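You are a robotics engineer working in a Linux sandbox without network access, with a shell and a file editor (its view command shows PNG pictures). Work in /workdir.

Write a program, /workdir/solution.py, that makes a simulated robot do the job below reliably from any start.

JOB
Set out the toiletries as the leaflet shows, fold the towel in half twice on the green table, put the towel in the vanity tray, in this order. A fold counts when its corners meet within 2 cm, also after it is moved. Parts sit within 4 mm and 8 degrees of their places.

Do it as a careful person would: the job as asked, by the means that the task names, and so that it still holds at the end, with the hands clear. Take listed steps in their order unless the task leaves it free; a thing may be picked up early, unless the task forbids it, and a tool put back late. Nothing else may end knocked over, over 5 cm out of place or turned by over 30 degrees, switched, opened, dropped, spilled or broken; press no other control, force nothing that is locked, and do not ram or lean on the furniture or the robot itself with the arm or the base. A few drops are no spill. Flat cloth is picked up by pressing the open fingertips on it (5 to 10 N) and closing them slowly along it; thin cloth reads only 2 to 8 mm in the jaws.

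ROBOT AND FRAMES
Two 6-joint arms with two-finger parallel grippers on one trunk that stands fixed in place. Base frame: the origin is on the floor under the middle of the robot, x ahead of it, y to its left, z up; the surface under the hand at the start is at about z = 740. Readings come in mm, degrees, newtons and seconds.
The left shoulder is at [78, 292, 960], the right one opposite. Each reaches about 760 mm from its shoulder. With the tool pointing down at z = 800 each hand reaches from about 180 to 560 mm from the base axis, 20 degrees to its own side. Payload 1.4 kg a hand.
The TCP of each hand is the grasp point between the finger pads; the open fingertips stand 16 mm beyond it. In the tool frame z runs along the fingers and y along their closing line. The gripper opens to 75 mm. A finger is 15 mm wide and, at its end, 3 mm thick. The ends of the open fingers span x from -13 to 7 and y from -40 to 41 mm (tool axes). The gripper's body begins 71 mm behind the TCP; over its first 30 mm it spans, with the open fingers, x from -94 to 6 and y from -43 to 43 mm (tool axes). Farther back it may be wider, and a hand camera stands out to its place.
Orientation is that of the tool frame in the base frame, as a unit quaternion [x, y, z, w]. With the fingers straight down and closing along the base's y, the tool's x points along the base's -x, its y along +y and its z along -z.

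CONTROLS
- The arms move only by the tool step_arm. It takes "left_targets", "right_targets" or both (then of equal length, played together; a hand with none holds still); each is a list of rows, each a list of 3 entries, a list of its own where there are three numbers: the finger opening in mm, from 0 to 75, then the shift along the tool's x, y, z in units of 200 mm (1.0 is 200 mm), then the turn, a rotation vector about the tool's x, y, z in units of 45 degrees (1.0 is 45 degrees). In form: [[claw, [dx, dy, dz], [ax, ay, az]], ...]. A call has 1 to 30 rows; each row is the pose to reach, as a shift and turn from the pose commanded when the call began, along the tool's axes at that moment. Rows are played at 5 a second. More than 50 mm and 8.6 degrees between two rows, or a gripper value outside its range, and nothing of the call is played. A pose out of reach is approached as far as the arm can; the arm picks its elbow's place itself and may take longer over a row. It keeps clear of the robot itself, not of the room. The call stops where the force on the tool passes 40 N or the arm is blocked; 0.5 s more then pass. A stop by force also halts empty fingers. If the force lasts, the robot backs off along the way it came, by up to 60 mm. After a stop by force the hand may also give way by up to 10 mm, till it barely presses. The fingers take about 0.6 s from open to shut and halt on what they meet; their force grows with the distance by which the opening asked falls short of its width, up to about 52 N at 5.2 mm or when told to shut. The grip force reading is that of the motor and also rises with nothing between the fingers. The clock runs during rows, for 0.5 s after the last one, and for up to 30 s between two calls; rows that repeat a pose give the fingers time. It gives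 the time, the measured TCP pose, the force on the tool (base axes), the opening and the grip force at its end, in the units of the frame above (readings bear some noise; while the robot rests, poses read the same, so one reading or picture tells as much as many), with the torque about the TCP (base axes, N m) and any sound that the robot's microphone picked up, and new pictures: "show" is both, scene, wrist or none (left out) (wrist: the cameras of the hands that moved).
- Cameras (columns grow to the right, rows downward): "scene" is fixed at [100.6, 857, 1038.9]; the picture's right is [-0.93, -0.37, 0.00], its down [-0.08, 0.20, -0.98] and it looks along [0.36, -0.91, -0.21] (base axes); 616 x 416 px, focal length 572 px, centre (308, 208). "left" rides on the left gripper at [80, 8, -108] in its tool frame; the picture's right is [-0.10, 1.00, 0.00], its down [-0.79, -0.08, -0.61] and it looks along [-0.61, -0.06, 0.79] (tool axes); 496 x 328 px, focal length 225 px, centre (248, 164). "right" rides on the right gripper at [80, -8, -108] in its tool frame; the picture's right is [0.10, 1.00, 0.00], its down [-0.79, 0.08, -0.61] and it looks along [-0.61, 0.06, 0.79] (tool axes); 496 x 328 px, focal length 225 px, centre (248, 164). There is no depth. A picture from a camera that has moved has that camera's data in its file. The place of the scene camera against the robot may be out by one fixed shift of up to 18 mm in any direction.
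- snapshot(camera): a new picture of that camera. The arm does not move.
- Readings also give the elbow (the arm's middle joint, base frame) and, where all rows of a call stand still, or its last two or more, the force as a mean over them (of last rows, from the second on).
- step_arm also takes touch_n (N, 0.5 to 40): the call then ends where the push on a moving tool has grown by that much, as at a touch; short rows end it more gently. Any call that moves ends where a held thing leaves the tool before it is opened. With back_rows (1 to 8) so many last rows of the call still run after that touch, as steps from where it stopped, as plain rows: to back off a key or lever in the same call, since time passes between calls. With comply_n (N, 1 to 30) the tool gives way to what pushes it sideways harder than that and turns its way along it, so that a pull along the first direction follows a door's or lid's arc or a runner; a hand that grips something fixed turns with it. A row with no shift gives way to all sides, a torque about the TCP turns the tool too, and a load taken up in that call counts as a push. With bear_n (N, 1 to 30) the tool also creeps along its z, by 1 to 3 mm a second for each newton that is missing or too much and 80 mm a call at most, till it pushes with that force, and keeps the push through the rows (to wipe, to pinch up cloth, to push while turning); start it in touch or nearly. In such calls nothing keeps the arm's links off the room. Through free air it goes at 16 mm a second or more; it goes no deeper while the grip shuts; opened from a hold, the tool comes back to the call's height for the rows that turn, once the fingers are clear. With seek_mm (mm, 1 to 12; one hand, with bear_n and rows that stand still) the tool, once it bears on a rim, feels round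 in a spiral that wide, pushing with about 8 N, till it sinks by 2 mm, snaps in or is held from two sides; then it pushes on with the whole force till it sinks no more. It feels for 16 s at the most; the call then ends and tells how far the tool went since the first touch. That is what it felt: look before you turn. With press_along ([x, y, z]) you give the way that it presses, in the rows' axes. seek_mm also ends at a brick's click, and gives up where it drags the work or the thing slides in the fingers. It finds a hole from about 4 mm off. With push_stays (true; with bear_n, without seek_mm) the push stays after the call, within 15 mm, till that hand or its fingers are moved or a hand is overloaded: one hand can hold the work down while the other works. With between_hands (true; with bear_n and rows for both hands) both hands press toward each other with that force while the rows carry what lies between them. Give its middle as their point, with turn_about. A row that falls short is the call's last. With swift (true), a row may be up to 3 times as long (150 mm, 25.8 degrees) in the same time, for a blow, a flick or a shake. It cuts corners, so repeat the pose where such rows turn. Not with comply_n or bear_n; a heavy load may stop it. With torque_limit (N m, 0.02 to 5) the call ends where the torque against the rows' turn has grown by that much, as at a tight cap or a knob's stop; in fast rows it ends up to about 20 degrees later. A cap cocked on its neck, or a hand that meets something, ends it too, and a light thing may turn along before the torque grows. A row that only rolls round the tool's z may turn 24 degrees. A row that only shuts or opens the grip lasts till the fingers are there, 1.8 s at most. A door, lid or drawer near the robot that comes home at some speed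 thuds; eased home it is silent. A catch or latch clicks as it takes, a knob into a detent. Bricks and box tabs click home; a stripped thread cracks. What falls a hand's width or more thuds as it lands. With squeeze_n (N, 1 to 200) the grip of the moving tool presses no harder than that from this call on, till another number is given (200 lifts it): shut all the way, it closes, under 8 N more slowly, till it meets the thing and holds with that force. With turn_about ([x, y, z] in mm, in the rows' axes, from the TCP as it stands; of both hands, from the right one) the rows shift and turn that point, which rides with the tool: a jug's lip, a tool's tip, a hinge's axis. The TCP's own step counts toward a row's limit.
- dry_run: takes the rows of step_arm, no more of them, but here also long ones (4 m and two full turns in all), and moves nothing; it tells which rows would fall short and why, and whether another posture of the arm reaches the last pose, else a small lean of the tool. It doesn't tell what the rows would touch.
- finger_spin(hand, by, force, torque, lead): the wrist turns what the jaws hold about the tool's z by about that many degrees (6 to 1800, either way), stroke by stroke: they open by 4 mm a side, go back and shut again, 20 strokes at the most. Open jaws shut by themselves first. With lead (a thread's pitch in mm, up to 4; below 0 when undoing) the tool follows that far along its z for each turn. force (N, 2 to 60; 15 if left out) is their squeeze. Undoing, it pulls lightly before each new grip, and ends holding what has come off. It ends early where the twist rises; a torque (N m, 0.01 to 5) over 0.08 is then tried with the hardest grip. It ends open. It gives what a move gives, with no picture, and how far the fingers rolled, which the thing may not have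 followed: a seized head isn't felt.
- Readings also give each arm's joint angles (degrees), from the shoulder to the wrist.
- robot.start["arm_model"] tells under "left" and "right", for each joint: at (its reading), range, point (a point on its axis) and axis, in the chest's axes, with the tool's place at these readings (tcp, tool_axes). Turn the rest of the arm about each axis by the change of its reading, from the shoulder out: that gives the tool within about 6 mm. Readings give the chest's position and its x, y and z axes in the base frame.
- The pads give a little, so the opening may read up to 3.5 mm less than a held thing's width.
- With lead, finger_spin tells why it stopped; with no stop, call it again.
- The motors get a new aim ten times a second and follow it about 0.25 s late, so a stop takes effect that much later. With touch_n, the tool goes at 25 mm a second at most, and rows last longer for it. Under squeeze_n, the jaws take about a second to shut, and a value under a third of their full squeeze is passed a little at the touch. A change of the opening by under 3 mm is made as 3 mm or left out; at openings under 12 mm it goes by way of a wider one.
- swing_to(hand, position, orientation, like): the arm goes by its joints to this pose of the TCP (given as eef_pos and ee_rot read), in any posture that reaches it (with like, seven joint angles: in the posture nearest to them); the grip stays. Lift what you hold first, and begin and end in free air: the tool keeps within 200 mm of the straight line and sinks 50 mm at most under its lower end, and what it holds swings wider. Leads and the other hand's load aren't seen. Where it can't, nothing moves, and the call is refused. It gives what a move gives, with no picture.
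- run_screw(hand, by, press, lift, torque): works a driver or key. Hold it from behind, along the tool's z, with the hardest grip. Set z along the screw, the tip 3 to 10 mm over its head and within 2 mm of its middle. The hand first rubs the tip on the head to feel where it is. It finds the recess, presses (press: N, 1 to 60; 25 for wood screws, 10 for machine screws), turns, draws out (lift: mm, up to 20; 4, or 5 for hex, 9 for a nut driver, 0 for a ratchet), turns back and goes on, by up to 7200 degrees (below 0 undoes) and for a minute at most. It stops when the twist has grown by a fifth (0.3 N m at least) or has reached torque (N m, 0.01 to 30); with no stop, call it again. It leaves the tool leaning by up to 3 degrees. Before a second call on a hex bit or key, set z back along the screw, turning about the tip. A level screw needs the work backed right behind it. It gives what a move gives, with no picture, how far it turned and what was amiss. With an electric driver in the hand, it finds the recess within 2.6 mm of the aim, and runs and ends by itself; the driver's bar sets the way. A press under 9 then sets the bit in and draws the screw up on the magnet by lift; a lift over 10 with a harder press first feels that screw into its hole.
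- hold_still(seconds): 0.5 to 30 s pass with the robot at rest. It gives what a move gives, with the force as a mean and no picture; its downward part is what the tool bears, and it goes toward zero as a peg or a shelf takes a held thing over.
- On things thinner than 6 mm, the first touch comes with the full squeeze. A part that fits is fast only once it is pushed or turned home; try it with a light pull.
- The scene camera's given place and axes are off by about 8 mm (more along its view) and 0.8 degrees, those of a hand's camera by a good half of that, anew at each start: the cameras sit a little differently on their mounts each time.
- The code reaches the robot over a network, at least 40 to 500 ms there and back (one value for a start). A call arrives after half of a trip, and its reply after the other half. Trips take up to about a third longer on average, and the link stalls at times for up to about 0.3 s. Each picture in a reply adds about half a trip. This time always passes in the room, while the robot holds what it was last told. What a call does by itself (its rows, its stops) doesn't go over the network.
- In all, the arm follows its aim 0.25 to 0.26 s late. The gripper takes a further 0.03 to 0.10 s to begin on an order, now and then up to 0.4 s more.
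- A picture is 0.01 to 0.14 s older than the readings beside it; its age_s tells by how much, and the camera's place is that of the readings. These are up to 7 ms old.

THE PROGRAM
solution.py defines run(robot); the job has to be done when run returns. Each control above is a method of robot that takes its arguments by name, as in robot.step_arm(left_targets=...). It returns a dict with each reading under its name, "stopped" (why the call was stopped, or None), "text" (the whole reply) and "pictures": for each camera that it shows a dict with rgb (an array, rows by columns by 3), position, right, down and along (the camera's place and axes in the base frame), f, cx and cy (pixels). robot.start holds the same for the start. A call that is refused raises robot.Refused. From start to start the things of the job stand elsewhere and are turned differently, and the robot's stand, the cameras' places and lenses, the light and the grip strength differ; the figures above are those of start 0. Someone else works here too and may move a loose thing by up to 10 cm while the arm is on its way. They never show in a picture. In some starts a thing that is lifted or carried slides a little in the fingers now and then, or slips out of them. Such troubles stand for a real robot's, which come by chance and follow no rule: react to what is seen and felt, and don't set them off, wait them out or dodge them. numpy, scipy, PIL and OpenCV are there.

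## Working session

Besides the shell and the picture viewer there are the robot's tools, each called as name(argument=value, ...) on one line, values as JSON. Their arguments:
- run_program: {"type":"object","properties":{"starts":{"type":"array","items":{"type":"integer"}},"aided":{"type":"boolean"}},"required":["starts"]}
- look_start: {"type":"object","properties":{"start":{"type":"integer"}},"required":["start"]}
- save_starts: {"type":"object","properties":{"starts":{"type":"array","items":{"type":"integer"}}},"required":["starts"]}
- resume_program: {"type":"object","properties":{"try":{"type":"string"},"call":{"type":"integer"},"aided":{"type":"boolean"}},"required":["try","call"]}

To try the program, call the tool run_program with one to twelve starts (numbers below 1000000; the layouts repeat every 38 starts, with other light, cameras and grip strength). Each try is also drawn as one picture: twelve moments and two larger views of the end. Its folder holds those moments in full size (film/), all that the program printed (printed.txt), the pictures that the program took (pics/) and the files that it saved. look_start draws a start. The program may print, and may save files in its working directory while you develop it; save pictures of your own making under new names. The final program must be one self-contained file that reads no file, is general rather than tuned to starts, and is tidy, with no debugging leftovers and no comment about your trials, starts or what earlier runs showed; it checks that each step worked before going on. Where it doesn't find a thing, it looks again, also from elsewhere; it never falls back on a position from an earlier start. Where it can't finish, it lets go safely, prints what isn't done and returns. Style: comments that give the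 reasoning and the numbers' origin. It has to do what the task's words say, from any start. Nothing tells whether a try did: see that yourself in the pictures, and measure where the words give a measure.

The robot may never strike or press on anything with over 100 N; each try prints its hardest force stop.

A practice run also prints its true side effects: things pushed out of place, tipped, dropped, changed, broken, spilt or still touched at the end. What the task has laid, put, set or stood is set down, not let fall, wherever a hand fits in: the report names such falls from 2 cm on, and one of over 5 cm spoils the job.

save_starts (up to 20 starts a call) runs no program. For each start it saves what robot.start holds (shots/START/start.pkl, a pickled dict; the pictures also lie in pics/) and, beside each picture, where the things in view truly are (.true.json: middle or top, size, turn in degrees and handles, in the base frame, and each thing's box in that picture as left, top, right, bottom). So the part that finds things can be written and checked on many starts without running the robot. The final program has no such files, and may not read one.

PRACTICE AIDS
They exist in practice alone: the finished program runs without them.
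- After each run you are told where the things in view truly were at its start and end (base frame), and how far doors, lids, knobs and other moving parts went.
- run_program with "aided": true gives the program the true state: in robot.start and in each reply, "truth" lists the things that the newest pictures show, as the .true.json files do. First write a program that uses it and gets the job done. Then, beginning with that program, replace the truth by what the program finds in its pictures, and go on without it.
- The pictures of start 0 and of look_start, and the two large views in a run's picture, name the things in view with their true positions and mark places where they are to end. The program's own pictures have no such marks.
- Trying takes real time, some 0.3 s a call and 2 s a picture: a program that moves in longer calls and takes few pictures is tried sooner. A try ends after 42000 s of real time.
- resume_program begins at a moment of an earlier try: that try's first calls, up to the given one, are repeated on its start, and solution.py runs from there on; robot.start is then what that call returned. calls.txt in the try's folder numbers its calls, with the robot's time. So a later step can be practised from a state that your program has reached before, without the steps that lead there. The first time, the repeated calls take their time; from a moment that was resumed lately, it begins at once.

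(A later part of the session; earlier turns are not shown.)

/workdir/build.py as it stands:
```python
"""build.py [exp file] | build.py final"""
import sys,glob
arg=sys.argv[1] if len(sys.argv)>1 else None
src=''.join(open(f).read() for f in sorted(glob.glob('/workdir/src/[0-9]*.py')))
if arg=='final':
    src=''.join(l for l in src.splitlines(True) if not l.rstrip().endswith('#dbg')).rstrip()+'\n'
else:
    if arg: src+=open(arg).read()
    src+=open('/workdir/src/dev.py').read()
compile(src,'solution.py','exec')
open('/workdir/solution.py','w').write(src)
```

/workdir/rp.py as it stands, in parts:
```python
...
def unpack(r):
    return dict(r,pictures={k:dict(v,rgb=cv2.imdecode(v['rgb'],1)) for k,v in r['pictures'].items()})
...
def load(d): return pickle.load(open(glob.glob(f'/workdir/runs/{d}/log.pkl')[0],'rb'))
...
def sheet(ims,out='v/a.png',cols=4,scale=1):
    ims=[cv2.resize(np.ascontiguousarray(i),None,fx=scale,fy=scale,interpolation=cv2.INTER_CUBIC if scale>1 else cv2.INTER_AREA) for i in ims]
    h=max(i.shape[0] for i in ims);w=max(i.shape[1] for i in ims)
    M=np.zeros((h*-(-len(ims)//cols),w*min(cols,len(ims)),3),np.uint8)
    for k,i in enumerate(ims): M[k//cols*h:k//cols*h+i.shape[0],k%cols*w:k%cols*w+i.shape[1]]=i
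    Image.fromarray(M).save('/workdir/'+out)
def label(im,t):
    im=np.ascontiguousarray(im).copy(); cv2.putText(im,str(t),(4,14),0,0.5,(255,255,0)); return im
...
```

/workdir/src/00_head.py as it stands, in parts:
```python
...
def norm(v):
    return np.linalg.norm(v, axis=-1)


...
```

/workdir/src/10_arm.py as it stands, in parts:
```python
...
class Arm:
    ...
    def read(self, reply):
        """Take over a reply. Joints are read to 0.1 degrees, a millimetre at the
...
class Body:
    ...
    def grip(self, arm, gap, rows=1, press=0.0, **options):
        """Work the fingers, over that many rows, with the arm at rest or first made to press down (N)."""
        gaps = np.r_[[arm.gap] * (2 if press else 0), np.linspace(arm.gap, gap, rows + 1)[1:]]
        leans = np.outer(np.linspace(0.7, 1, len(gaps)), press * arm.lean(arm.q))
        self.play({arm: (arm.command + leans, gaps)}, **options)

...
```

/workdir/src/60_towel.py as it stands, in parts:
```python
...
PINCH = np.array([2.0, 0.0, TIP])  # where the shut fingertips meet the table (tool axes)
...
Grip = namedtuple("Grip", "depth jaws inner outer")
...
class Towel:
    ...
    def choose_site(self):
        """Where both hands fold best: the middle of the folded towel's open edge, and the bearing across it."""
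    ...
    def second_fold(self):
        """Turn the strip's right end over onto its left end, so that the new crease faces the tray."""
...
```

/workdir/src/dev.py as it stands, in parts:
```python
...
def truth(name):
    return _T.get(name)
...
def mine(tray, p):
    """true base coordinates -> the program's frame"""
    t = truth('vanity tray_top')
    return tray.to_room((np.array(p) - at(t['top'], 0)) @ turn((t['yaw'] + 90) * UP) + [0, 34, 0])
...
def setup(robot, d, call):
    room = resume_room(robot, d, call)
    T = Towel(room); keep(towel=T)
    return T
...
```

```bash
cd /workdir; cat > an14.py <<'E'
from rp import *
import re
from collections import defaultdict
D=defaultdict(list)
for d in sorted(glob.glob(f'runs/{sys.argv[1]}_start*')):
    for l in open(d+'/notes.txt'):
        m=re.match(r'\[(\d+)\] PINCH (\S+ \S+ \S+) (.*)',l)
        if m:
            if 'missed' in l: D[m[2]].append((np.zeros((76,76,3),np.uint8),'miss')); continue
            c=int(m[1]); im=unpack(load(d[5:])[c][2])['pictures']['left']['rgb'][20:190,160:330]
            v=re.findall(r'-?[\d.]+',m[3])
            D[m[2]].append((cv2.resize(np.clip(im*(150/np.percentile(im,95)),0,255).astype(np.uint8),(120,120),interpolation=cv2.INTER_AREA),'%s/%d'%(v[0][:3],float(v[6]))))
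ims=[]
for k in sorted(D):
    print(k,' '.join(x[1] for x in D[k])); ims+=[label(x[0],x[1]) for x in D[k]]; ims+=[np.zeros((5,5,3),np.uint8)]*(-len(ims)%9)
sheet(ims,cols=9)
E
python3 an14.py 052
```

```text
25 40 18.00 4.4/7 4.1/6 4.4/2 4.3/5 4.0/8 2.6/-3 4.0/1 4.6/2 4.8/12 5.1/-2 4.4/0 3.9/-2 4.2/3 3.8/-2 3.8/2 4.5/2 4.2/3 3.8/-2
30 44 14.00 4.4/11 4.8/5 4.4/5 4.6/3 5.0/11 4.4/5 4.4/-2 4.8/5 4.0/8 4.6/6 4.3/-2 4.5/-2 4.5/2 4.2/2 4.5/-2 4.2/2 6.2/5 4.6/2
30 44 20.00 3.7/7 4.4/5 4.4/3 4.2/1 4.6/3 4.0/-3 4.4/1 4.6/2 2.3/-2 3.9/0 4.4/2 5.2/-4 4.2/2 3.8/2 3.8/1 5.0/4 4.5/6 4.5/-2
30 50 8.00 4.8/19 4.8/16 5.2/12 5.2/4 8.0/5 4.3/5 4.8/4 4.6/4 2.5/-2 5.3/4 6.0/6 4.6/-2 4.5/5 3.8/5 3.8/2 4.6/6 6.7/-2 4.6/0
```

View /workdir/v/a.png

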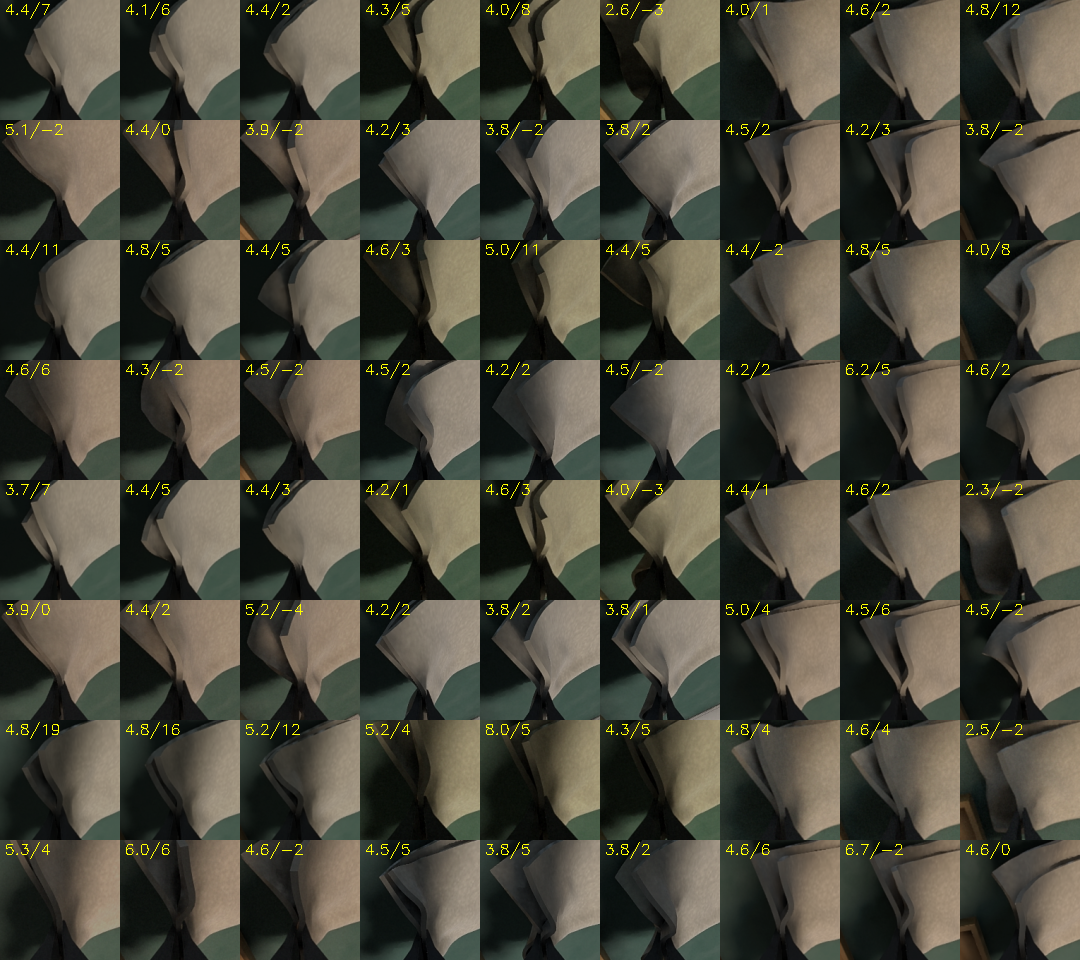

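```bash
cd /workdir; for d in runs/052_start*; do grep PINCH $d/notes.txt | head -4 | cut -d' ' -f3- | sed 's/\.00//g; s/\. / /g; s/  */ /g'; echo; done
```

```text
30 44 20 gap 3.70 3.70 tip 34 R [-5 13 6.] z [ 7 10.] lifted [-19 -2 -9 -3.]
25 40 18 gap 4.40 4.40 tip 28 R [-7 12 6.] z [ 7 12.] lifted [-20 1 -9 2.]
30 50 8 gap 4.80 4.40 tip 31 R [-7 10 6.] z [19 25.] lifted [-19 15 -7 13.]
30 44 14 gap 4.40 4.40 tip 34 R [-6 9 6.] z [11 15.] lifted [-15 12 -7 10.]

30 50 8 gap 5.20 4.70 tip 32 R [-2 8 5.] z [ 4 21.] lifted [-26 -9 -1 8.]
30 44 14 gap 4.60 4.40 tip 30 R [1 5 6.] z [ 3 33.] lifted [-31 -12 1 18.]
30 44 20 gap 4.20 4.20 tip 36 R [3 3 6.] z [ 1 13.] lifted [-28 -14 -10 10.]
25 40 18 gap 4.30 4.20 tip 28 R [3 4 6.] z [ 5 20.] lifted [-19 4 -3 17.]

25 40 18 gap 4 4 tip 30 R [-6 16 11.] z [1 9.] lifted [-23 -14 -12 -12.]
30 50 8 gap 4.80 4.60 tip 34 R [-7 11 8.] z [ 4 13.] lifted [-28 -1 -11 5.]
30 44 14 gap 4.40 4.40 tip 35 R [-8 10 8.] z [-2 16.] lifted [-32 -1 -13 16.]
30 44 20 gap 4.40 4.20 tip 34 R [-6 7 7.] z [ 1 10.] lifted [-34 -8 -19 3.]

30 44 20 gap 3.90 3.90 tip 34 R [-2 13 6.] z [0 6.] lifted [-28 -19 -19 -18.]
25 40 18 gap 5.10 4 tip 26 R [-1 9 6.] z [-2 4.] lifted [-29 -25 -24 -24.]
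30 50 8 gap 5.30 4.40 tip 32 R [-2 7 6.] z [ 4 12.] lifted [-23 -1 -15 3.]
30 44 14 gap 4.60 4.50 tip 32 R [3 7 6.] z [ 6 10.] lifted [-35 -33 -16 1.]

30 44 20 gap 4.20 4.20 tip 31 R [-5 12 6.] z [2 6.] lifted [-25 -11 -19 -8.]
25 40 18 gap 4.20 4.20 tip 28 R [-4 10 6.] z [3 7.] lifted [-23 -10 -18 -11.]
30 50 8 gap 4.50 4.20 tip 33 R [-6 10 6.] z [5 6.] lifted [-25 1 -18 3.]
30 44 14 gap 4.50 4.50 tip 32 R [0 7 6.] z [ 2 12.] lifted [-28 -45 -11 12.]

30 44 14 gap 4.20 4.20 tip 35 R [-1 13 6.] z [2 6.] lifted [-24 -7 -11 2.]
30 44 20 gap 5 5 tip 35 R [-0 11 6.] z [ 4 10.] lifted [-25 -4 -12 2.]
25 40 18 gap 4.50 4.50 tip 30 R [2 8 6.] z [ 2 25.] lifted [-22 -7 2 14.]
30 50 8 gap 4.60 4.50 tip 35 R [3 8 6.] z [ 6 22.] lifted [-17 2 1 13.]
```

```bash
cd /workdir && cat > exp/e30.txt <<'E'
def run(robot):
    global DOUBLE
    p0 = np.array(robot.start['left_eef_pos'])
    for d, call, pos in CASES:
        if norm(p0 - pos) < 0.5: break
    self = T = setup(robot, d, call)
    T.site = T.choose_site()
    for arm in self.body.arms: self.body.grip(arm, arm.gap)
    T.middle = mine(self.room.tray, truth('towel')['centre'])
    DOUBLE = Grip(*VARIANT)
    T.second_fold()
    for l in _NOTES:
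        if 'pinch' in l or 'FOLD2' in l or 'down' in l: print(l)
E
cat > mk30.py <<'E'
import sys,pickle,os,subprocess
C=[('049_start167',345),('049_start173',411),('048_start158',411),('049_start168',619),('049_start178',565),('047_start143',344)]
if not os.path.exists('cases.pkl'):
    pickle.dump([(d,c,pickle.load(open(f'runs/{d}/log.pkl','rb'))[c][2].get('left_eef_pos')) for d,c in C],open('cases.pkl','wb'))
C=pickle.load(open('cases.pkl','rb'))
open('exp/tmp.py','w').write('CASES=%r\nVARIANT=%s\n'%([(d,c,[float(x) for x in p]) for d,c,p in C],sys.argv[1])+open('exp/e30.txt').read())
subprocess.run(['python3','build.py','exp/tmp.py'])
E
python3 mk30.py "(24,44,2,0)" && grep -E "inset 2" runs/047_start143/notes.txt; sed -n 345,346p runs/049_start167/calls.txt | cut -c1-100
```

```text
345 511.5 s snapshot
346 513.3 s step_armTraceback (most recent call last):
  File "/workdir/mk30.py", line 6, in <module>
    open('exp/tmp.py','w').write('CASES=%r\nVARIANT=%s\n'%([(d,c,[float(x) for x in p]) for d,c,p in C],sys.argv[1])+open('exp/e30.txt').read())
                                                                                    ^
TypeError: 'NoneType' object is not iterable
```

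resume_program(try="049_start167", call=345, aided=true)

```text
start 167: the program ran to its end; ended at 512 s after 0 calls; force stops 0; side effects: none; picture: runs/053_start167/film.png
truly, at the start (base frame, mm): lotion bottle middle [565.0, 114.0, 779.0], turned 4.0 degrees; mouthwash bottle middle [372.0, -79.0, 779.0], turned -161.0 degrees; bath gel bottle middle [460.0, -393.0, 779.0], turned -28.0 degrees; dental kit middle [347.0, -332.0, 785.0], turned -27.0 degrees; wrapped soap middle [381.0, -211.0, 750.0], turned -54.0 degrees; towel middle [590.0, 283.0, 762.0], its own corners [[591.0, 318.0, 743.0], [655.0, 212.0, 744.0], [584.0, 178.0, 767.0], [499.0, 371.0, 743.0]], 27% lying open; green table top [680.0, 120.0, 740.0], turned -90.0 degrees; vanity tray top [570.0, -141.0, 746.0], turned -90.0 degrees; vanity tray middle [570.0, -175.0, 752.0], turned -90.0 degrees
truly, at the end (base frame, mm): lotion bottle middle [680.0, -278.0, 787.0], turned -38.0 degrees; mouthwash bottle middle [630.0, -278.0, 787.0], turned 159.0 degrees; bath gel bottle middle [579.0, -279.0, 787.0], turned -18.0 degrees; dental kit middle [531.0, -279.0, 793.0], turned -90.0 degrees; wrapped soap middle [469.0, -279.0, 768.0], turned -66.0 degrees; towel middle [444.0, 224.0, 746.0], its own corners [[378.0, 418.0, 743.0], [383.0, 21.0, 743.0], [380.0, 32.0, 748.0], [379.0, 427.0, 754.0]], 52% lying open; green table top [680.0, 120.0, 740.0], turned -90.0 degrees; vanity tray top [570.0, -141.0, 746.0], turned -90.0 degrees; vanity tray middle [570.0, -175.0, 752.0], turned -90.0 degrees
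 for name in ("left", "right")]
                                         ~~~^^^^^^^^^^^^^^^^^^^
  File "solution.py", line 115, in __init__
    model, picture = start["arm_model"][name], start["pictures"][name]
                                               ~~~~~~~~~~~~~~~~~^^^^^^
KeyError: 'right'
```

```bash
cd /workdir && ls && wc -l src/*.py && cat mk30.py && cat src/60_towel.py
```

```text
an1.py
an10.py
an10b.py
an11.py
an12.py
an13.py
an14.py
an2.py
an3.py
an4.py
an5.py
an6.py
an7.py
an8.py
an9.py
both.py
build.py
cases.pkl
ck0.py
col0.py
col1.py
col2.py
col3.pkl
col3.py
col4.py
col5.py
col6.pkl
col6.py
col7.py
dr0.py
ed.py
exp
fr0.pkl
fr0.py
fr1.py
fr2.py
it0.py
it1.py
it2.py
it3.py
it4.pkl
it4.py
it5.py
it6.py
it7.py
it8.py
it9.py
kin.py
ks.py
lay.py
mk30.py
mont.py
nf.sh
ov.sh
pics
pl0.py
pl1.py
pl2.py
pl3.py
pl4.py
rg0.py
rg1.py
rm0.py
rp.py
runs
shots
shots.py
si0.py
si1.py
solution.py
src
st0.py
start0
summ.py
t1.py
t2.py
tip0.py
tip1.py
tr0.py
tr1.pkl
tr1.py
tr2.pkl
tr2.py
tr3.py
tr4.py
v
    93 src/00_head.py
   320 src/10_arm.py
    86 src/20_view.py
   289 src/30_tray.py
   199 src/40_room.py
   172 src/50_items.py
   367 src/55_setout.py
   707 src/60_towel.py
    27 src/70_run.py
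   162 src/dev.py
  2422 total
import sys,pickle,os,subprocess
C=[('049_start167',345),('049_start173',411),('048_start158',411),('049_start168',619),('049_start178',565),('047_start143',344)]
if not os.path.exists('cases.pkl'):
    pickle.dump([(d,c,pickle.load(open(f'runs/{d}/log.pkl','rb'))[c][2].get('left_eef_pos')) for d,c in C],open('cases.pkl','wb'))
C=pickle.load(open('cases.pkl','rb'))
open('exp/tmp.py','w').write('CASES=%r\nVARIANT=%s\n'%([(d,c,[float(x) for x in p]) for d,c,p in C],sys.argv[1])+open('exp/e30.txt').read())
subprocess.run(['python3','build.py','exp/tmp.py'])
# ---------------------------------------------------------------- the towel

# The towel's outline as the hand cameras measure it: flat, folded once, and twice with its bulging crease.
SIZE, STRIP, PACKET = np.array([[395.0, 277.0], [400.0, 143.5], [205.0, 142.0]])
CLOTH, PRESSED = 5.5, 3.5  # a layer's thickness, loose and under a fingertip
ONE_LAYER = 5.2  # the fingers read less than this on an edge or a loop of one layer, and about 8 on two
PINCH = np.array([2.0, 0.0, TIP])  # where the shut fingertips meet the table (tool axes)
HEM = 22.0  # an edge is held this far from its corners: a finger's width and some room for error
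HANG = 265.0  # the towel's width, less what is between the fingers

# Ways to pinch the cloth: how far inside the edge the inner finger comes down, the opening, and how many layers lie
# under the inner and the outer finger. With less depth an edge slides out; with more, a loop is drawn in beside it.
Grip = namedtuple("Grip", "depth jaws inner outer")
SHEET, DOUBLE, CREASE = Grip(21, 43, 1, 0), Grip(30, 50, 2, 0), Grip(35, 58, 4, 0)
UPPER_EDGE, LOOP = Grip(21, 43, 2, 2), Grip(66, 36, 2, 2)


class Undone(Failure):
    """A fold is not good, so the towel has to be opened again."""


def from_plinth(points):
    return norm(np.maximum(points - PLINTH, 0)[..., :2])


def strain(arm, points, nearest, farthest):
    """A cost for working outside these distances from the shoulder, or close to the robot's plinth."""
    radius = norm((points - arm.base)[..., :2])
    return (np.maximum(nearest - radius, 0) ** 2 / 100 + np.maximum(radius - farthest, 0) ** 2 / 400
            + np.maximum(75 - from_plinth(points), 0) ** 2 / 8)


class Outline:
    """The towel as seen from above: what no picture shows to be bare table."""

    def __init__(self, room, views, around, in_tray=False):
        self.views, self.chart = views, Chart(around[:2] - 420, around[:2] + 420, 2.0)
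        cells = at(self.chart.cells, TRAY_TOP if in_tray else TABLE_Z + CLOTH)
        seen = sum(view.sample(view.free, cells) > 0.9 for view in views)
        bare = sum(view.sample(view.table(4) | (in_tray & view.wood()), cells) > 0.5 for view in views)
        ground = room.chart.read(room.table if in_tray else room.bare, cells) > 3
        ground &= (room.tray.to_own(cells)[..., 1] > BAY_MIDDLE[1] - BAY_HALF[1] - 10) & (seen > 0)
        rest = ground & (bare <= 0.3 * seen)
        self.mask = largest(ndimage.binary_opening(rest, np.ones((13, 13))))
        self.mask = ndimage.binary_dilation(self.mask, iterations=30, mask=ndimage.binary_opening(rest, iterations=1))
        self.mask = ndimage.binary_fill_holes(self.mask)
        if not self.mask.any():
            raise Failure("the towel is not in sight")
        self.points = cells[self.mask]
        self.middle = self.points.mean(0)
        # The pictures disagree by some millimetres. That shrinks the outline, but not their mean vote.
        self.votes = (1 - bare / np.maximum(seen, 1)) * ndimage.binary_dilation(self.mask, iterations=8, mask=ground)
        self.cover = len(self.points) * self.chart.step ** 2 / SIZE.prod()
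        ring = max(cv2.findContours(self.mask.astype(np.uint8), cv2.RETR_EXTERNAL, cv2.CHAIN_APPROX_NONE)[0], key=len)
        ring = ndimage.gaussian_filter1d(cells[ring[:, 0, 1], ring[:, 0, 0]], 1.2, axis=0, mode="wrap")
        way = np.r_[0, np.cumsum(norm(np.diff(ring, axis=0)))]
        # The rim runs anticlockwise in steps of 4 mm.
        self.rim = rim = between(ring, np.interp(np.arange(0, way[-1], 4), way, np.arange(len(way))))
        self.normals = np.cross(unit(np.roll(rim, -2, 0) - np.roll(rim, 2, 0)), UP)
        self.bends = wrap(bearing(np.roll(rim, -9, 0) - np.roll(rim, -2, 0))
                          - bearing(np.roll(rim, 2, 0) - np.roll(rim, 9, 0)))

    def frame(self, size):
        """The rectangle of this size that holds the outline and shares most edge with it: corners, anticlockwise
        and starting with a long side."""
        shifts, best = np.arange(-120, 121, 2.0), []
        for yaw in np.arange(0, 180, 1.5):
            axes = turn(yaw * UP)[:, :2]
            own = ((self.rim - self.middle) @ axes)[..., None] - shifts
            out = np.abs(own) - size[:, None] / 2
            facing = np.sign(own) * (self.normals @ axes)[..., None] > 0.96
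            score = (facing / (1 + (out / 6) ** 2) - np.clip(out - 6, 0, 20) / 10).sum(0) - 0.1 * np.abs(shifts)
            best.append((score.max(1).sum(), yaw, *shifts[score.argmax(1)]))
        _, yaw, *shift = max(best)
        return self.middle + (shift + size / 2 * [[-1, -1], [1, -1], [1, 1], [-1, 1]]) @ turn(yaw * UP)[:, :2].T

    def plain_part(self, ends):
        """The ends of that part of a frame's side which the rim follows, short of anything turned in at a corner."""
        way = unit(ends[0] - ends[1])
        along = (self.rim - ends[1])[norm(np.cross(self.rim - ends[1], way)) < 12] @ way
        along = np.array([along.max(initial=SIZE[0] / 2), along.min(initial=SIZE[0] / 2)])
        return ends[1] + np.outer(along + np.clip(along - [SIZE[0], 0], -15, 15), way)

    def girth(self, point, way):
        """The mean width of a band of 60 mm that crosses the towel at a point with this bearing."""
        return self.votes[np.abs((self.chart.cells - point[:2]) @ heading(way + 90)[:2]) < 30].sum() * self.chart.step ** 2 / 60


def best_match(view, probes, signs):
    """Of sets of points that should show cloth (sign 1) or what it lies on (-1), the index of the one that does so best."""
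    cloth = cv2.GaussianBlur(view.free * np.where(view.table(4) | view.wood(), -1.0, 1.0), (0, 0), 1.0)
    scores = view.sample(cloth, probes) @ signs
    best = np.unravel_index(scores.argmax(), scores.shape)
    view.score = scores[best] / len(signs), view.sample(view.free, probes[best]).mean()  #dbg
    if scores[best] < 0.55 * max(view.sample(view.free, probes[best]).sum(), 0.6 * len(signs)):
        note("  no match", np.array(view.score))  #dbg
        raise Failure("the towel's edge is not where it should be")
    return best


def sharpen_corner(view, corner, inward):
    """Where a square corner of cloth on the bare table lies, from a guess of it and of its diagonal's bearing."""
    leg = grid(np.arange(8, 60, 6), [-5, -3, -1, 1, 3, 5]).reshape(-1, 2)
    probes, signs = at(np.r_[leg, leg[:, ::-1]], 0.0), np.tile(np.sign(leg[:, 1]), 2)
    for step, count in ((2.5, 20), (0.6, 5)):
        places = at(corner[:2] + grid(*[step * np.arange(-count, count + 1)] * 2).reshape(-1, 2), TABLE_Z + CLOTH / 2)
        yaws = inward + step * np.arange(-6, 7, 2)
        i, j = best_match(view, places[:, None, None] + probes @ turn(np.outer(45 - yaws, UP)), signs)
        corner, inward = places[i], yaws[j]
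    note("  corner", view.arm.name, corner, inward, np.array(view.score))  #dbg
    return corner


def sharpen_edge(view, point, inward):
    """Where an edge of cloth on the bare table lies, from a guess of a point of it and the bearing across it."""
    probes = at(grid([-7, -5, -3, -1, 1, 3, 5, 7], np.arange(-24, 25, 6)).reshape(-1, 2), CLOTH)
    places = point + np.outer(np.arange(-35, 35, 0.5), heading(inward))
    return places[best_match(view, places[:, None] + probes @ turn(-inward * UP), np.sign(probes[:, 0]))]


def top_inset(view, corner, inward, layers):
    """The way from this corner of the outline to the top layer's corner. Seen from outside, each layer's edge
    is a step from dark to bright; the innermost step along either side is the top layer's."""
    depths = np.arange(-4.0, 50)
    leg = at(grid(np.arange(24, 52, 3), depths), 0.0)
    points = at(corner + np.array([leg, leg[..., [1, 0, 2]]]) @ turn((45 - inward) * UP), TABLE_Z + layers * CLOTH + 2)
    light = view.sample(np.log(cv2.GaussianBlur(view.light, (0, 0), 0.8) + 10), points)
    steps = ndimage.gaussian_filter(light, (0, 0.5, 1), (0, 0, 1)) - ndimage.gaussian_filter(light, (0, 0.5, 5), (0, 0, 1))
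    sharp = (steps > 0.04) & (ndimage.minimum_filter1d(view.sample(view.free, points), 11) > 0.9)
    return at(np.median((sharp * depths).max(2), 1)[::-1], 0.0) @ turn((45 - inward) * UP)


def line(left, right, depth=0.0):
    """The middle of a line that far inside an edge with these ends, and the bearing across it."""
    inward = bearing(left - right) - 90
    return at((left + right) / 2, TABLE_Z) + depth * heading(inward), inward


def over(point, inward, *steps):
    """Stations for a hold, from steps (forth, up, tilt) that count from a point."""
    return [(point + forth * heading(inward) + up * UP, inward, *tilt) for forth, up, *tilt in steps]


class Hold:
    """One or both hands on an edge of the towel. They are led by a point on the line that they grip and by the
    bearing `inward`, across the edge, in which the cloth lay from it at first."""

    def __init__(self, room, grip, places, *stations):
        """`places` tells how far to the left of the point each arm grips."""
        self.room, self.body, self.grip, self.places, self.hung = room, room.body, grip, places, False
        self.tilt = np.degrees(np.arcsin((grip.inner - grip.outer) * PRESSED / grip.jaws))  # both fingertips then bear
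        self.sags, self.pitches, self.turns = dict.fromkeys(places, 0.0), {}, {}
        self.choose_turns(*stations)

    def choose_turns(self, *stations):
        """Of the two ways in which a hand can be turned, take the one that suits all stations (point, inward)."""
        for arm in self.places:
            aims = np.array([inward - bearing(self.spot(arm, point, inward) - arm.base) for point, inward in stations])
            self.turns[arm] = min((90, -90), key=lambda side: np.abs(wrap(aims + side)).max())

    def spot(self, arm, point, inward):
        return point + self.places[arm] * heading(inward + 90) + self.sags[arm] * UP

    def pose(self, arm, point, inward, tilt=0.0, gap=0.0):
        """The hand's place, axes and pitch along the edge. A tilt of the fingers toward `inward` only bends the
        cloth, while any other turn twists it. Open fingers keep exactly to the tilt."""
        leans = [0] if gap else np.arange(-80, 81, 8)
        off, pitch, lean = grid([-16, -8, 0, 8, 16], np.arange(-20, 61, 5), leans).reshape(-1, 3).T
        R = turn(np.outer(-self.tilt - tilt - lean, heading(inward + 90))) @ tool(inward + self.turns[arm] + off, pitch)
        p = self.spot(arm, point, inward) - R @ PINCH
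        twist = 1.5 * np.abs(pitch - self.pitches[arm]) if self.pitches else 0.7 * np.abs(pitch)
        for elbow in (58, 42, 0) if point[2] < TABLE_Z + 70 else (0,):  # a nearly straight arm is hard to steer
            best = self.room.best_pose(arm, p, R, 2 * np.abs(off) + 0.6 * np.abs(lean) + twist, gap, ["arms"], 5.0, elbow)
            if best is not None:
                self.info = (off[best], pitch[best], lean[best])  #dbg
                return p[best], R[best], pitch[best]
        raise Failure("a part of the towel is out of reach")

    def reaches(self, stations):
        try:
            return all(self.pose(arm, *station) for station in stations for arm in self.places)
        except Failure:
            return False

    def hover(self, point, inward):
        """Open the hands over their places and look."""
        for arm in self.places:
            p, R, _ = self.pose(arm, point - self.grip.jaws / 2 * heading(inward), inward, gap=self.grip.jaws)
            self.room.travel(arm, p + 75 * UP, R)
            self.body.grip(arm, self.grip.jaws, squeeze_n=200)
        return [self.body.look(arm) for arm in self.places]

    def pinch(self, point, inward):
        """The inner finger holds the cloth down while the outer one sweeps the edge up against it."""
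        jaws, height = self.grip.jaws, self.grip.inner * PRESSED
        across = heading(inward) * np.cos(np.radians(self.tilt)) + UP * np.sin(np.radians(self.tilt))
        poses = {arm: self.pose(arm, point + height * UP, inward, gap=jaws) for arm in self.places}
        opened = {arm: (p - jaws / 2 * across, R) for arm, (p, R, _) in poses.items()}
        # A first touch tells the true height: 5 mm of error would be 4 N of pressure.
        self.body.move_all({arm: [(p + 35 * UP, R), (p - np.clip(3.5 * arm.give(), 4, 8) * UP, R)]
                            for arm, (p, R) in opened.items()}, speed=45)
        felt = {arm: (arm.pose()[0] - p)[2] for arm, (p, _) in opened.items()}
        self.body.move_all({arm: [(p + (felt[arm] + z) * UP, R) for z in (14, 2)] for arm, (p, R) in opened.items()}, speed=60)
        gaps = np.r_[jaws, np.linspace(jaws, 0, 18), 0, 0]
        for _ in range(4):
            try:  # without a push from the side, the soft arm would let the inner finger slide by 8 mm first
                self.body.track({arm: (arm.solve(p + felt[arm] * UP - gaps[:, None] / 2 * across, R, arm.q)[0], gaps)
                                 for arm, (p, R, _) in poses.items()}, press=5.5, way=0.35 * across - UP)
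                break
            except Slipped:  # the cloth gives way between the pads as it rises: go on from there
                opening = max(arm.opening for arm in poses)
                gaps = np.r_[opening, opening, gaps[gaps < opening], 0]
        for arm, (p, _, pitch) in poses.items():  # an arm that reaches far is truly lower than it reads
            self.sags[arm], self.pitches[arm] = arm.pose()[0][2] - p[2] + height, pitch
            note("  pinch", arm.name, (arm.pose()[0] - p) @ turn(inward * UP), "gap", arm.opening, arm.force, "pitch", pitch, "felt", felt[arm])  #dbg
< truncated lines 321-553 >
...   stations = [(point + 15 * way, inward, 0.0, SHEET.jaws) for way in heading(inward + np.arange(0, 360, 90))]
        return self.room.chart.read(self.room.bare, ends).min() > 18 and self.two_handed(ends).reaches(stations)

    def can_shake(self, ends):
        return self.can_take(ends) and self.runway(self.two_handed(ends)) is not None

    def hang(self, point, inward, goal):
        """Lift the gripped edge until the towel hangs free, bring it over a goal and let it come to rest."""
        self.hold.lead(over(point, inward, (5, 40), (40, 150)))
        self.hold.hung = True
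        start, turned = point + 40 * heading(inward), wrap(self.site[1] - inward)
        self.hold.lead([(at(start + part * (goal - start), TABLE_Z + HANG + 45), inward + part * turned)
                        for part in np.linspace(0, 1, 4)])
        self.body.call("hold_still", seconds=1.0)
        tw(self, "hanging", "scene")  #dbg

    def runway(self, hold):
        """The stations for laying the towel down flat while drawing it toward the robot, or None if there is no room."""
        for forth in range(290, 160, -20):
            steps = [(0, HANG + 18), (-60, HANG - 26), (10 - HANG, 45), (-25 - HANG, 14), (-70 - HANG, 36)]
            stations = over(*self.site, *(np.array(steps) + [forth, 0]))
            if hold.reaches(stations):  # the last is where the fingers open to
                return stations[:-1]
        return None

    def lay_out(self, *taken):
        """Lay the towel down flat; if it has just been taken, hang it up first."""
        stations = self.runway(self.hold)
        if stations is None:
            raise Failure("there is no room to lay the towel down")
        if taken:
            self.hang(*taken, stations[0][0])
        self.middle = at((stations[0][0] + stations[-1][0]) / 2, TABLE_Z)
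        self.hold.lead(stations, speed=70)
        tw(self, "laid out", "scene")  #dbg
        self.hold.let_go(self.site[1] + 180)

    def shake_out(self, ends):
        """Lift the towel by a part of its edge, so that whatever is tucked under falls out."""
        self.hold, taken = self.two_handed(ends), line(*ends, SHEET.depth)
        self.hold.hover(*taken)
        self.hold.pinch(*taken)
        tw(self, "taken")  #dbg
        self.lay_out(*taken)

    def pluck(self, outline, number):
        """Lift the towel by its top layer at a corner of the outline, another one each time, so that it falls open."""
        peaks = np.flatnonzero(outline.bends == ndimage.maximum_filter1d(outline.bends, 31, mode="wrap"))
        points = at(outline.rim[peaks] - LOOP.depth * outline.normals[peaks], TABLE_Z)
        # Folding leaves the towel's own corners at the near left.
        cost = (strain(self.arm, points, 260, 480) + np.maximum(70 - outline.bends[peaks], 0)
                - 15 * outline.normals[peaks] @ heading(self.site[1] + 150))
        best = np.argsort(cost)[number % min(3, len(peaks))]
        inward = bearing(-outline.normals[peaks[best]])
        for deeper in (0, 14, -10, 28):
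            taken = points[best] + deeper * heading(inward), inward
            self.set_down()
            self.hold = Hold(self.room, LOOP, {self.arm: 0.0}, taken)
            self.hold.hover(*taken)
            self.hold.pinch(*taken)
            if self.arm.opening < ONE_LAYER:
                break
        tw(self, "plucked", "left")  #dbg
        self.hold.places, side = {self.arm: 120.0}, self.hold.turns[self.arm]
        self.hold.choose_turns(self.site)
        inward += side - self.hold.turns[self.arm]  # a loop is the same from both sides
        self.lay_out(taken[0] - 120 * heading(inward + 90), inward)

    def set_down(self):
        """After a mishap, put down what is still in the hands, and lift them."""
        hold = self.hold
        if hold and hold.places and hold.hung:
            with suppress(Failure):
                for arm in [arm for arm in hold.places if arm.opening < 1.2]:
                    del hold.places[arm]
                    self.room.park(arm)
                if hold.places:
                    self.lay_out()
        if hold and hold.places:
            for arm in [arm for arm in hold.places if arm.opening > 1.2 and arm.gap == 0]:
                p, R = arm.pose()
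                with suppress(Failure):
                    self.body.move(arm, (at(p, min(p[2], self.room.tray.ground(p) + 40)), R), speed=60)
            with suppress(Failure):
                hold.let_go(0.0, 0.0)
        self.body.lift_hands()

    @staticmethod
    def aim(views, ends):
        """The ends of a long side, each as the hand that is over it sees it."""
        ends = [sharpen_corner(view, end, line(*ends)[1] + side) for view, end, side in zip(views, ends, (-45, 45))]
        if abs(norm(ends[0] - ends[1]) - SIZE[0]) > 25:
            raise Failure("the towel's corners are not where they should be")
        return np.array(ends)

    def take_side(self, grip, ends, insets=0.0):
        """Pinch a long side near its corners, which lie so far inside these ends of the outline. Returns the line gripped."""
        self.hold = hold = self.two_handed(ends + insets, grip)
        ends = self.aim(hold.hover(*line(*ends, grip.depth)), ends) + insets
        hold.places = self.span(norm(ends[0] - ends[1]))
        tw(self, "hover")  #dbg
        hold.pinch(*line(*ends, grip.depth))
        tw(self, "pinched", "left", "right")  #dbg
        return line(*ends, grip.depth)

    def take_upper_edge(self):
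        """Take a first fold that went askew by its upper layer again. Returns the line gripped, or None."""
        for _ in range(3):
            outline = self.survey()
            ends = self.near_side(outline.frame(STRIP))
            if not (0.4 < outline.cover < 0.6 and self.can_take(ends)):
                break
            note("UPPER")  #dbg
            with suppress(Failure):
                ends, insets = map(np.array, zip(*(self.inspect(end, line(*ends)[1] + side, 2) for end, side in zip(ends, (-45, 45)))))
                taken = self.take_side(UPPER_EDGE, ends, np.clip(insets, -20, 20))
                if max(arm.opening for arm in self.body.arms) < ONE_LAYER:
                    return taken
            if self.hold.places:
                self.hold.let_go(line(*ends)[1] + 180)
        return None

    def first_fold(self):
        """Hang the towel from both hands by a long side, lay its lower half down away from the robot, and bring
        the upper half back over it."""
        site, ahead = self.site = self.choose_site()
        taken = (self.creased and self.take_upper_edge()) or self.take_side(SHEET, self.spread())
        hold = self.hold
        taut = SIZE[0] + 6  # the soft arms give by about that much
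        hold.places = self.span(taut)
        # The lower edge hangs up to 50 mm off plumb. It is first trailed over the table, so that it cannot tuck under.
        for back in range(90, 19, -10):
            run_up = over(site, ahead, (-back, HANG + 45), (-back, HANG + 18), (20 - back, HANG - 2 - back / 7))
            behind = run_up[0][0] + np.outer(np.linspace(-0.5, 0.5, 9), taut * heading(ahead + 90))
            if from_plinth(behind).min() > 50 and hold.reaches(run_up):
                break
        note("  run-up", back)  #dbg
        self.hang(*taken, run_up[0][0])
        self.middle = site + STRIP[1] / 2 * heading(ahead)
        hold.lead(run_up[1:] + over(site, ahead, (68, HANG - 30), (170, 115)), speed=70)
        hold.lead(over(site, ahead, (138, 105), (90, 96), (55, 72)), speed=70)
        ends = self.aim([self.body.look(arm) for arm in hold.places], site + np.outer([0.5, -0.5], SIZE[0] * heading(ahead + 90)))
        # The second fold makes the inner layer some 21 mm too long (pi times the layers' spacing). Share that between its ends.
        hold.places = self.span(taut, 12.5)
        tw(self, "coming back", "scene")  #dbg
        hold.lead(over(*line(*ends), (24, 35), (14, 2 * CLOTH)), speed=40)  # 14 mm of the edge are in the fingers
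        tw(self, "down")  #dbg
        hold.let_go(line(*ends)[1] + 180)
        tw(self, "FOLD1", "scene")  #dbg
        self.creased = True

    def inspect(self, corner, inward, layers):
        """Look closely at a corner from outside. Returns its place and the way on to the top layer's corner."""
        off, pitch = grid(np.arange(-40, 41, 10), np.arange(-10, 41, 5)).reshape(-1, 2).T
        R = tool(inward + off, pitch)
        p = corner - R @ (self.arm.mount()[0] + 200 * np.array([-0.29, 0.0, 0.96]))
        hidden = from_plinth(self.arm.camera(p, R)[0]) < 15
        best = self.room.best_pose(self.arm, p, R, 0.5 * np.abs(off) + np.abs(pitch - 25) + 1e3 * hidden, 0.0)
        if best is not None:
            self.room.travel(self.arm, p[best], R[best], (TABLE_Z + 90, CRUISE))
        view = (best is None and self.room.look_at(self.arm, corner, 250)) or self.body.look(self.arm)
        corner = sharpen_corner(view, corner, inward)
        note("  inset", layers, top_inset(view, corner, inward, layers), best is not None)  #dbg
        return at(corner, TABLE_Z), top_inset(view, corner, inward, layers)

    def check_corner(self, corner, inward, layers):
        """The corner's place, if its layers meet."""
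        corner, inset = self.inspect(corner, inward, layers)
        # Along the strip, an offset of 20 mm reads as 24 with two layers and as 17 with four. Across it, less can
        # be allowed, since the next steps add to it.
        if norm((inset @ turn(self.site[1] * UP))[:2] / [18, 24 if layers == 2 else 17]) > 1:
            raise Undone("the towel's corners do not meet")
        return corner

    def second_fold(self):
        """Turn the strip's right end over onto its left end, so that the new crease faces the tray."""
        outline, depth = self.survey(), DOUBLE.depth
        left, right = self.near_side(outline.frame(STRIP))
        inward = bearing(left - right)
        # A layer that overshoots the other by 13 mm makes the strip wider by half of that; a tuck makes it narrower.
        widths = [outline.girth(end + step * heading(inward), inward - 90) for end, step in ((left, -42), (right, 42))]
        note("  widths", np.array(widths))  #dbg
        tw(self, "strip")  #dbg
        if np.abs(np.array(widths) - STRIP[1]).max() > 6.5:
            raise Undone("the first fold is askew")
        left, right = self.check_corner(left, inward - 135, 2), self.check_corner(right, inward - 45, 2)
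        inward = bearing(left - right)
        left, right = left + 66 * heading(inward - 90), right + 66 * heading(inward - 90)  # the middles of the ends
        self.hold = hold = Hold(self.room, DOUBLE, {self.arm: 0.0}, (right, inward), (left, inward))
        right = sharpen_edge(hold.hover(right + depth * heading(inward), inward)[0], right, inward)
        hold.pinch(right + depth * heading(inward), inward)
        tw(self, "pinched", "left")  #dbg
        radius = SIZE[0] / 2 - depth  # the arc stays lower than that, so that it does not pull at the half that lies
        arc = [(-7 - (radius - 7) * np.cos(a), 7 * a + 0.8 * radius * np.sin(a), -hold.tilt * min(a / 2, 1))
               for a in np.radians(np.arange(20, 161, 20))]
        hold.lead(over((left + right) / 2, inward, *arc), speed=70)
        left = sharpen_edge(self.body.look(self.arm), left, inward + 180)
        tw(self, "over")  #dbg
        hold.lead(over(left, inward, (-depth - 1, 40, -hold.tilt), (-depth - 1, 20, -hold.tilt)), speed=40)
        tw(self, "down", "left")  #dbg
        hold.let_go(inward)
        tw(self, "FOLD2", "scene")  #dbg
        self.middle, self.axis = left - SIZE[0] / 4 * heading(inward), inward

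    def find_packet(self):
        """Find the twice folded towel. Returns its length and width, and its rim in the tray's frame."""
        outline = self.survey(330, in_tray=True)
        corners = outline.frame(PACKET)
        self.axis += wrap(bearing(corners[1] - corners[0]) - self.axis, 180)
        own = (outline.rim - outline.middle) @ turn(self.axis * UP)
        self.middle = at(outline.middle + turn(self.axis * UP) @ (own.min(0) + own.max(0)) / 2, TABLE_Z)
        size = np.array([outline.girth(self.middle, self.axis + way) for way in (0, 90)])
        note("packet", self.room.tray.to_own(self.middle), self.axis, size)  #dbg
        return size, self.room.tray.to_own(outline.rim)

    def check_packet(self):
        size, _ = self.find_packet()
        if np.abs(size - PACKET).max() > 14:
            raise Undone("the second fold is askew")
        self.check_corner(self.middle + turn(self.axis * UP) @ at(size / 2, 0.0), self.axis - 135, 4)
        self.room.look_at_tray()

    def stow(self):
        """Slide the packet up to the tray and draw it in over the rim by its crease. It is never hung up, since that
        shifts its layers."""
        size, rim = self.find_packet()
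        room, tray = self.room, self.room.tray
        arm, last = room.nearer_arm(tray.to_room(at(BAY_MIDDLE, 0.0))), tray.yaw + 90
        places = tray.to_room([[x, 295, TABLE_Z] for x in (-40, -55, -70, -85)])
        stage = places[np.maximum(norm((places - arm.base)[:, :2]), 650).argmin()]
        if rim[:, 1].min() > TRAY_HALF[1]:  # under two fingers set wide, it follows 92 % of the hand's turn
            room.make_way(self.arm)
            self.slide(at(np.linspace(self.middle, stage, 3), TABLE_Z + 4 * PRESSED), wrap(last - self.axis) / 0.92, 70.0)
            self.middle, self.axis = stage, last
            size, rim = self.find_packet()
            pk(self, "STAGED")  #dbg
        if rim[:, 1].max() > TRAY_HALF[1] + 10:
            room.make_way(arm)
            # The drag ends with the crease against the bay's far wall.
            inward, end = self.axis, tray.to_room([-38, -39, TRAY_FLOOR])
            crease = self.middle - size[0] / 2 * heading(inward)
            crease[2] = tray.ground(crease)
            self.hold = hold = Hold(room, CREASE, {arm: 0.0}, (crease, inward), (end, last))
            step = CREASE.depth * heading(inward)
            point = sharpen_edge(hold.hover(crease + step, inward)[0], crease, inward) + step
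            hold.pinch(point, inward)
            pk(self, "pinched", arm.name)  #dbg
            # The hand leans away from the toiletries as it comes down, and overshoots so that the open end drops in.
            approach = over(point, inward, (-8, 30), (-30, 50)) + over(end, last, (120, 60, -15), (60, 42, -25))
            landing = over(end, last, (-9, 26, -30), (0, 22, -30))
            hold.lead(approach[:4 if crease[2] == TABLE_Z else 1] + landing, speed=60)
            pk(self, "laid", "scene", arm.name)  #dbg
            hold.let_go(last + 180, 0.4)
            self.middle, self.axis = end + 70 * heading(last), last
            size, rim = self.find_packet()
        pk(self, "STOWED", "scene")  #dbg
        if (np.abs(rim[:, :2]) > TRAY_HALF + 10).any():
            raise Failure("the towel is not all in the tray")
```

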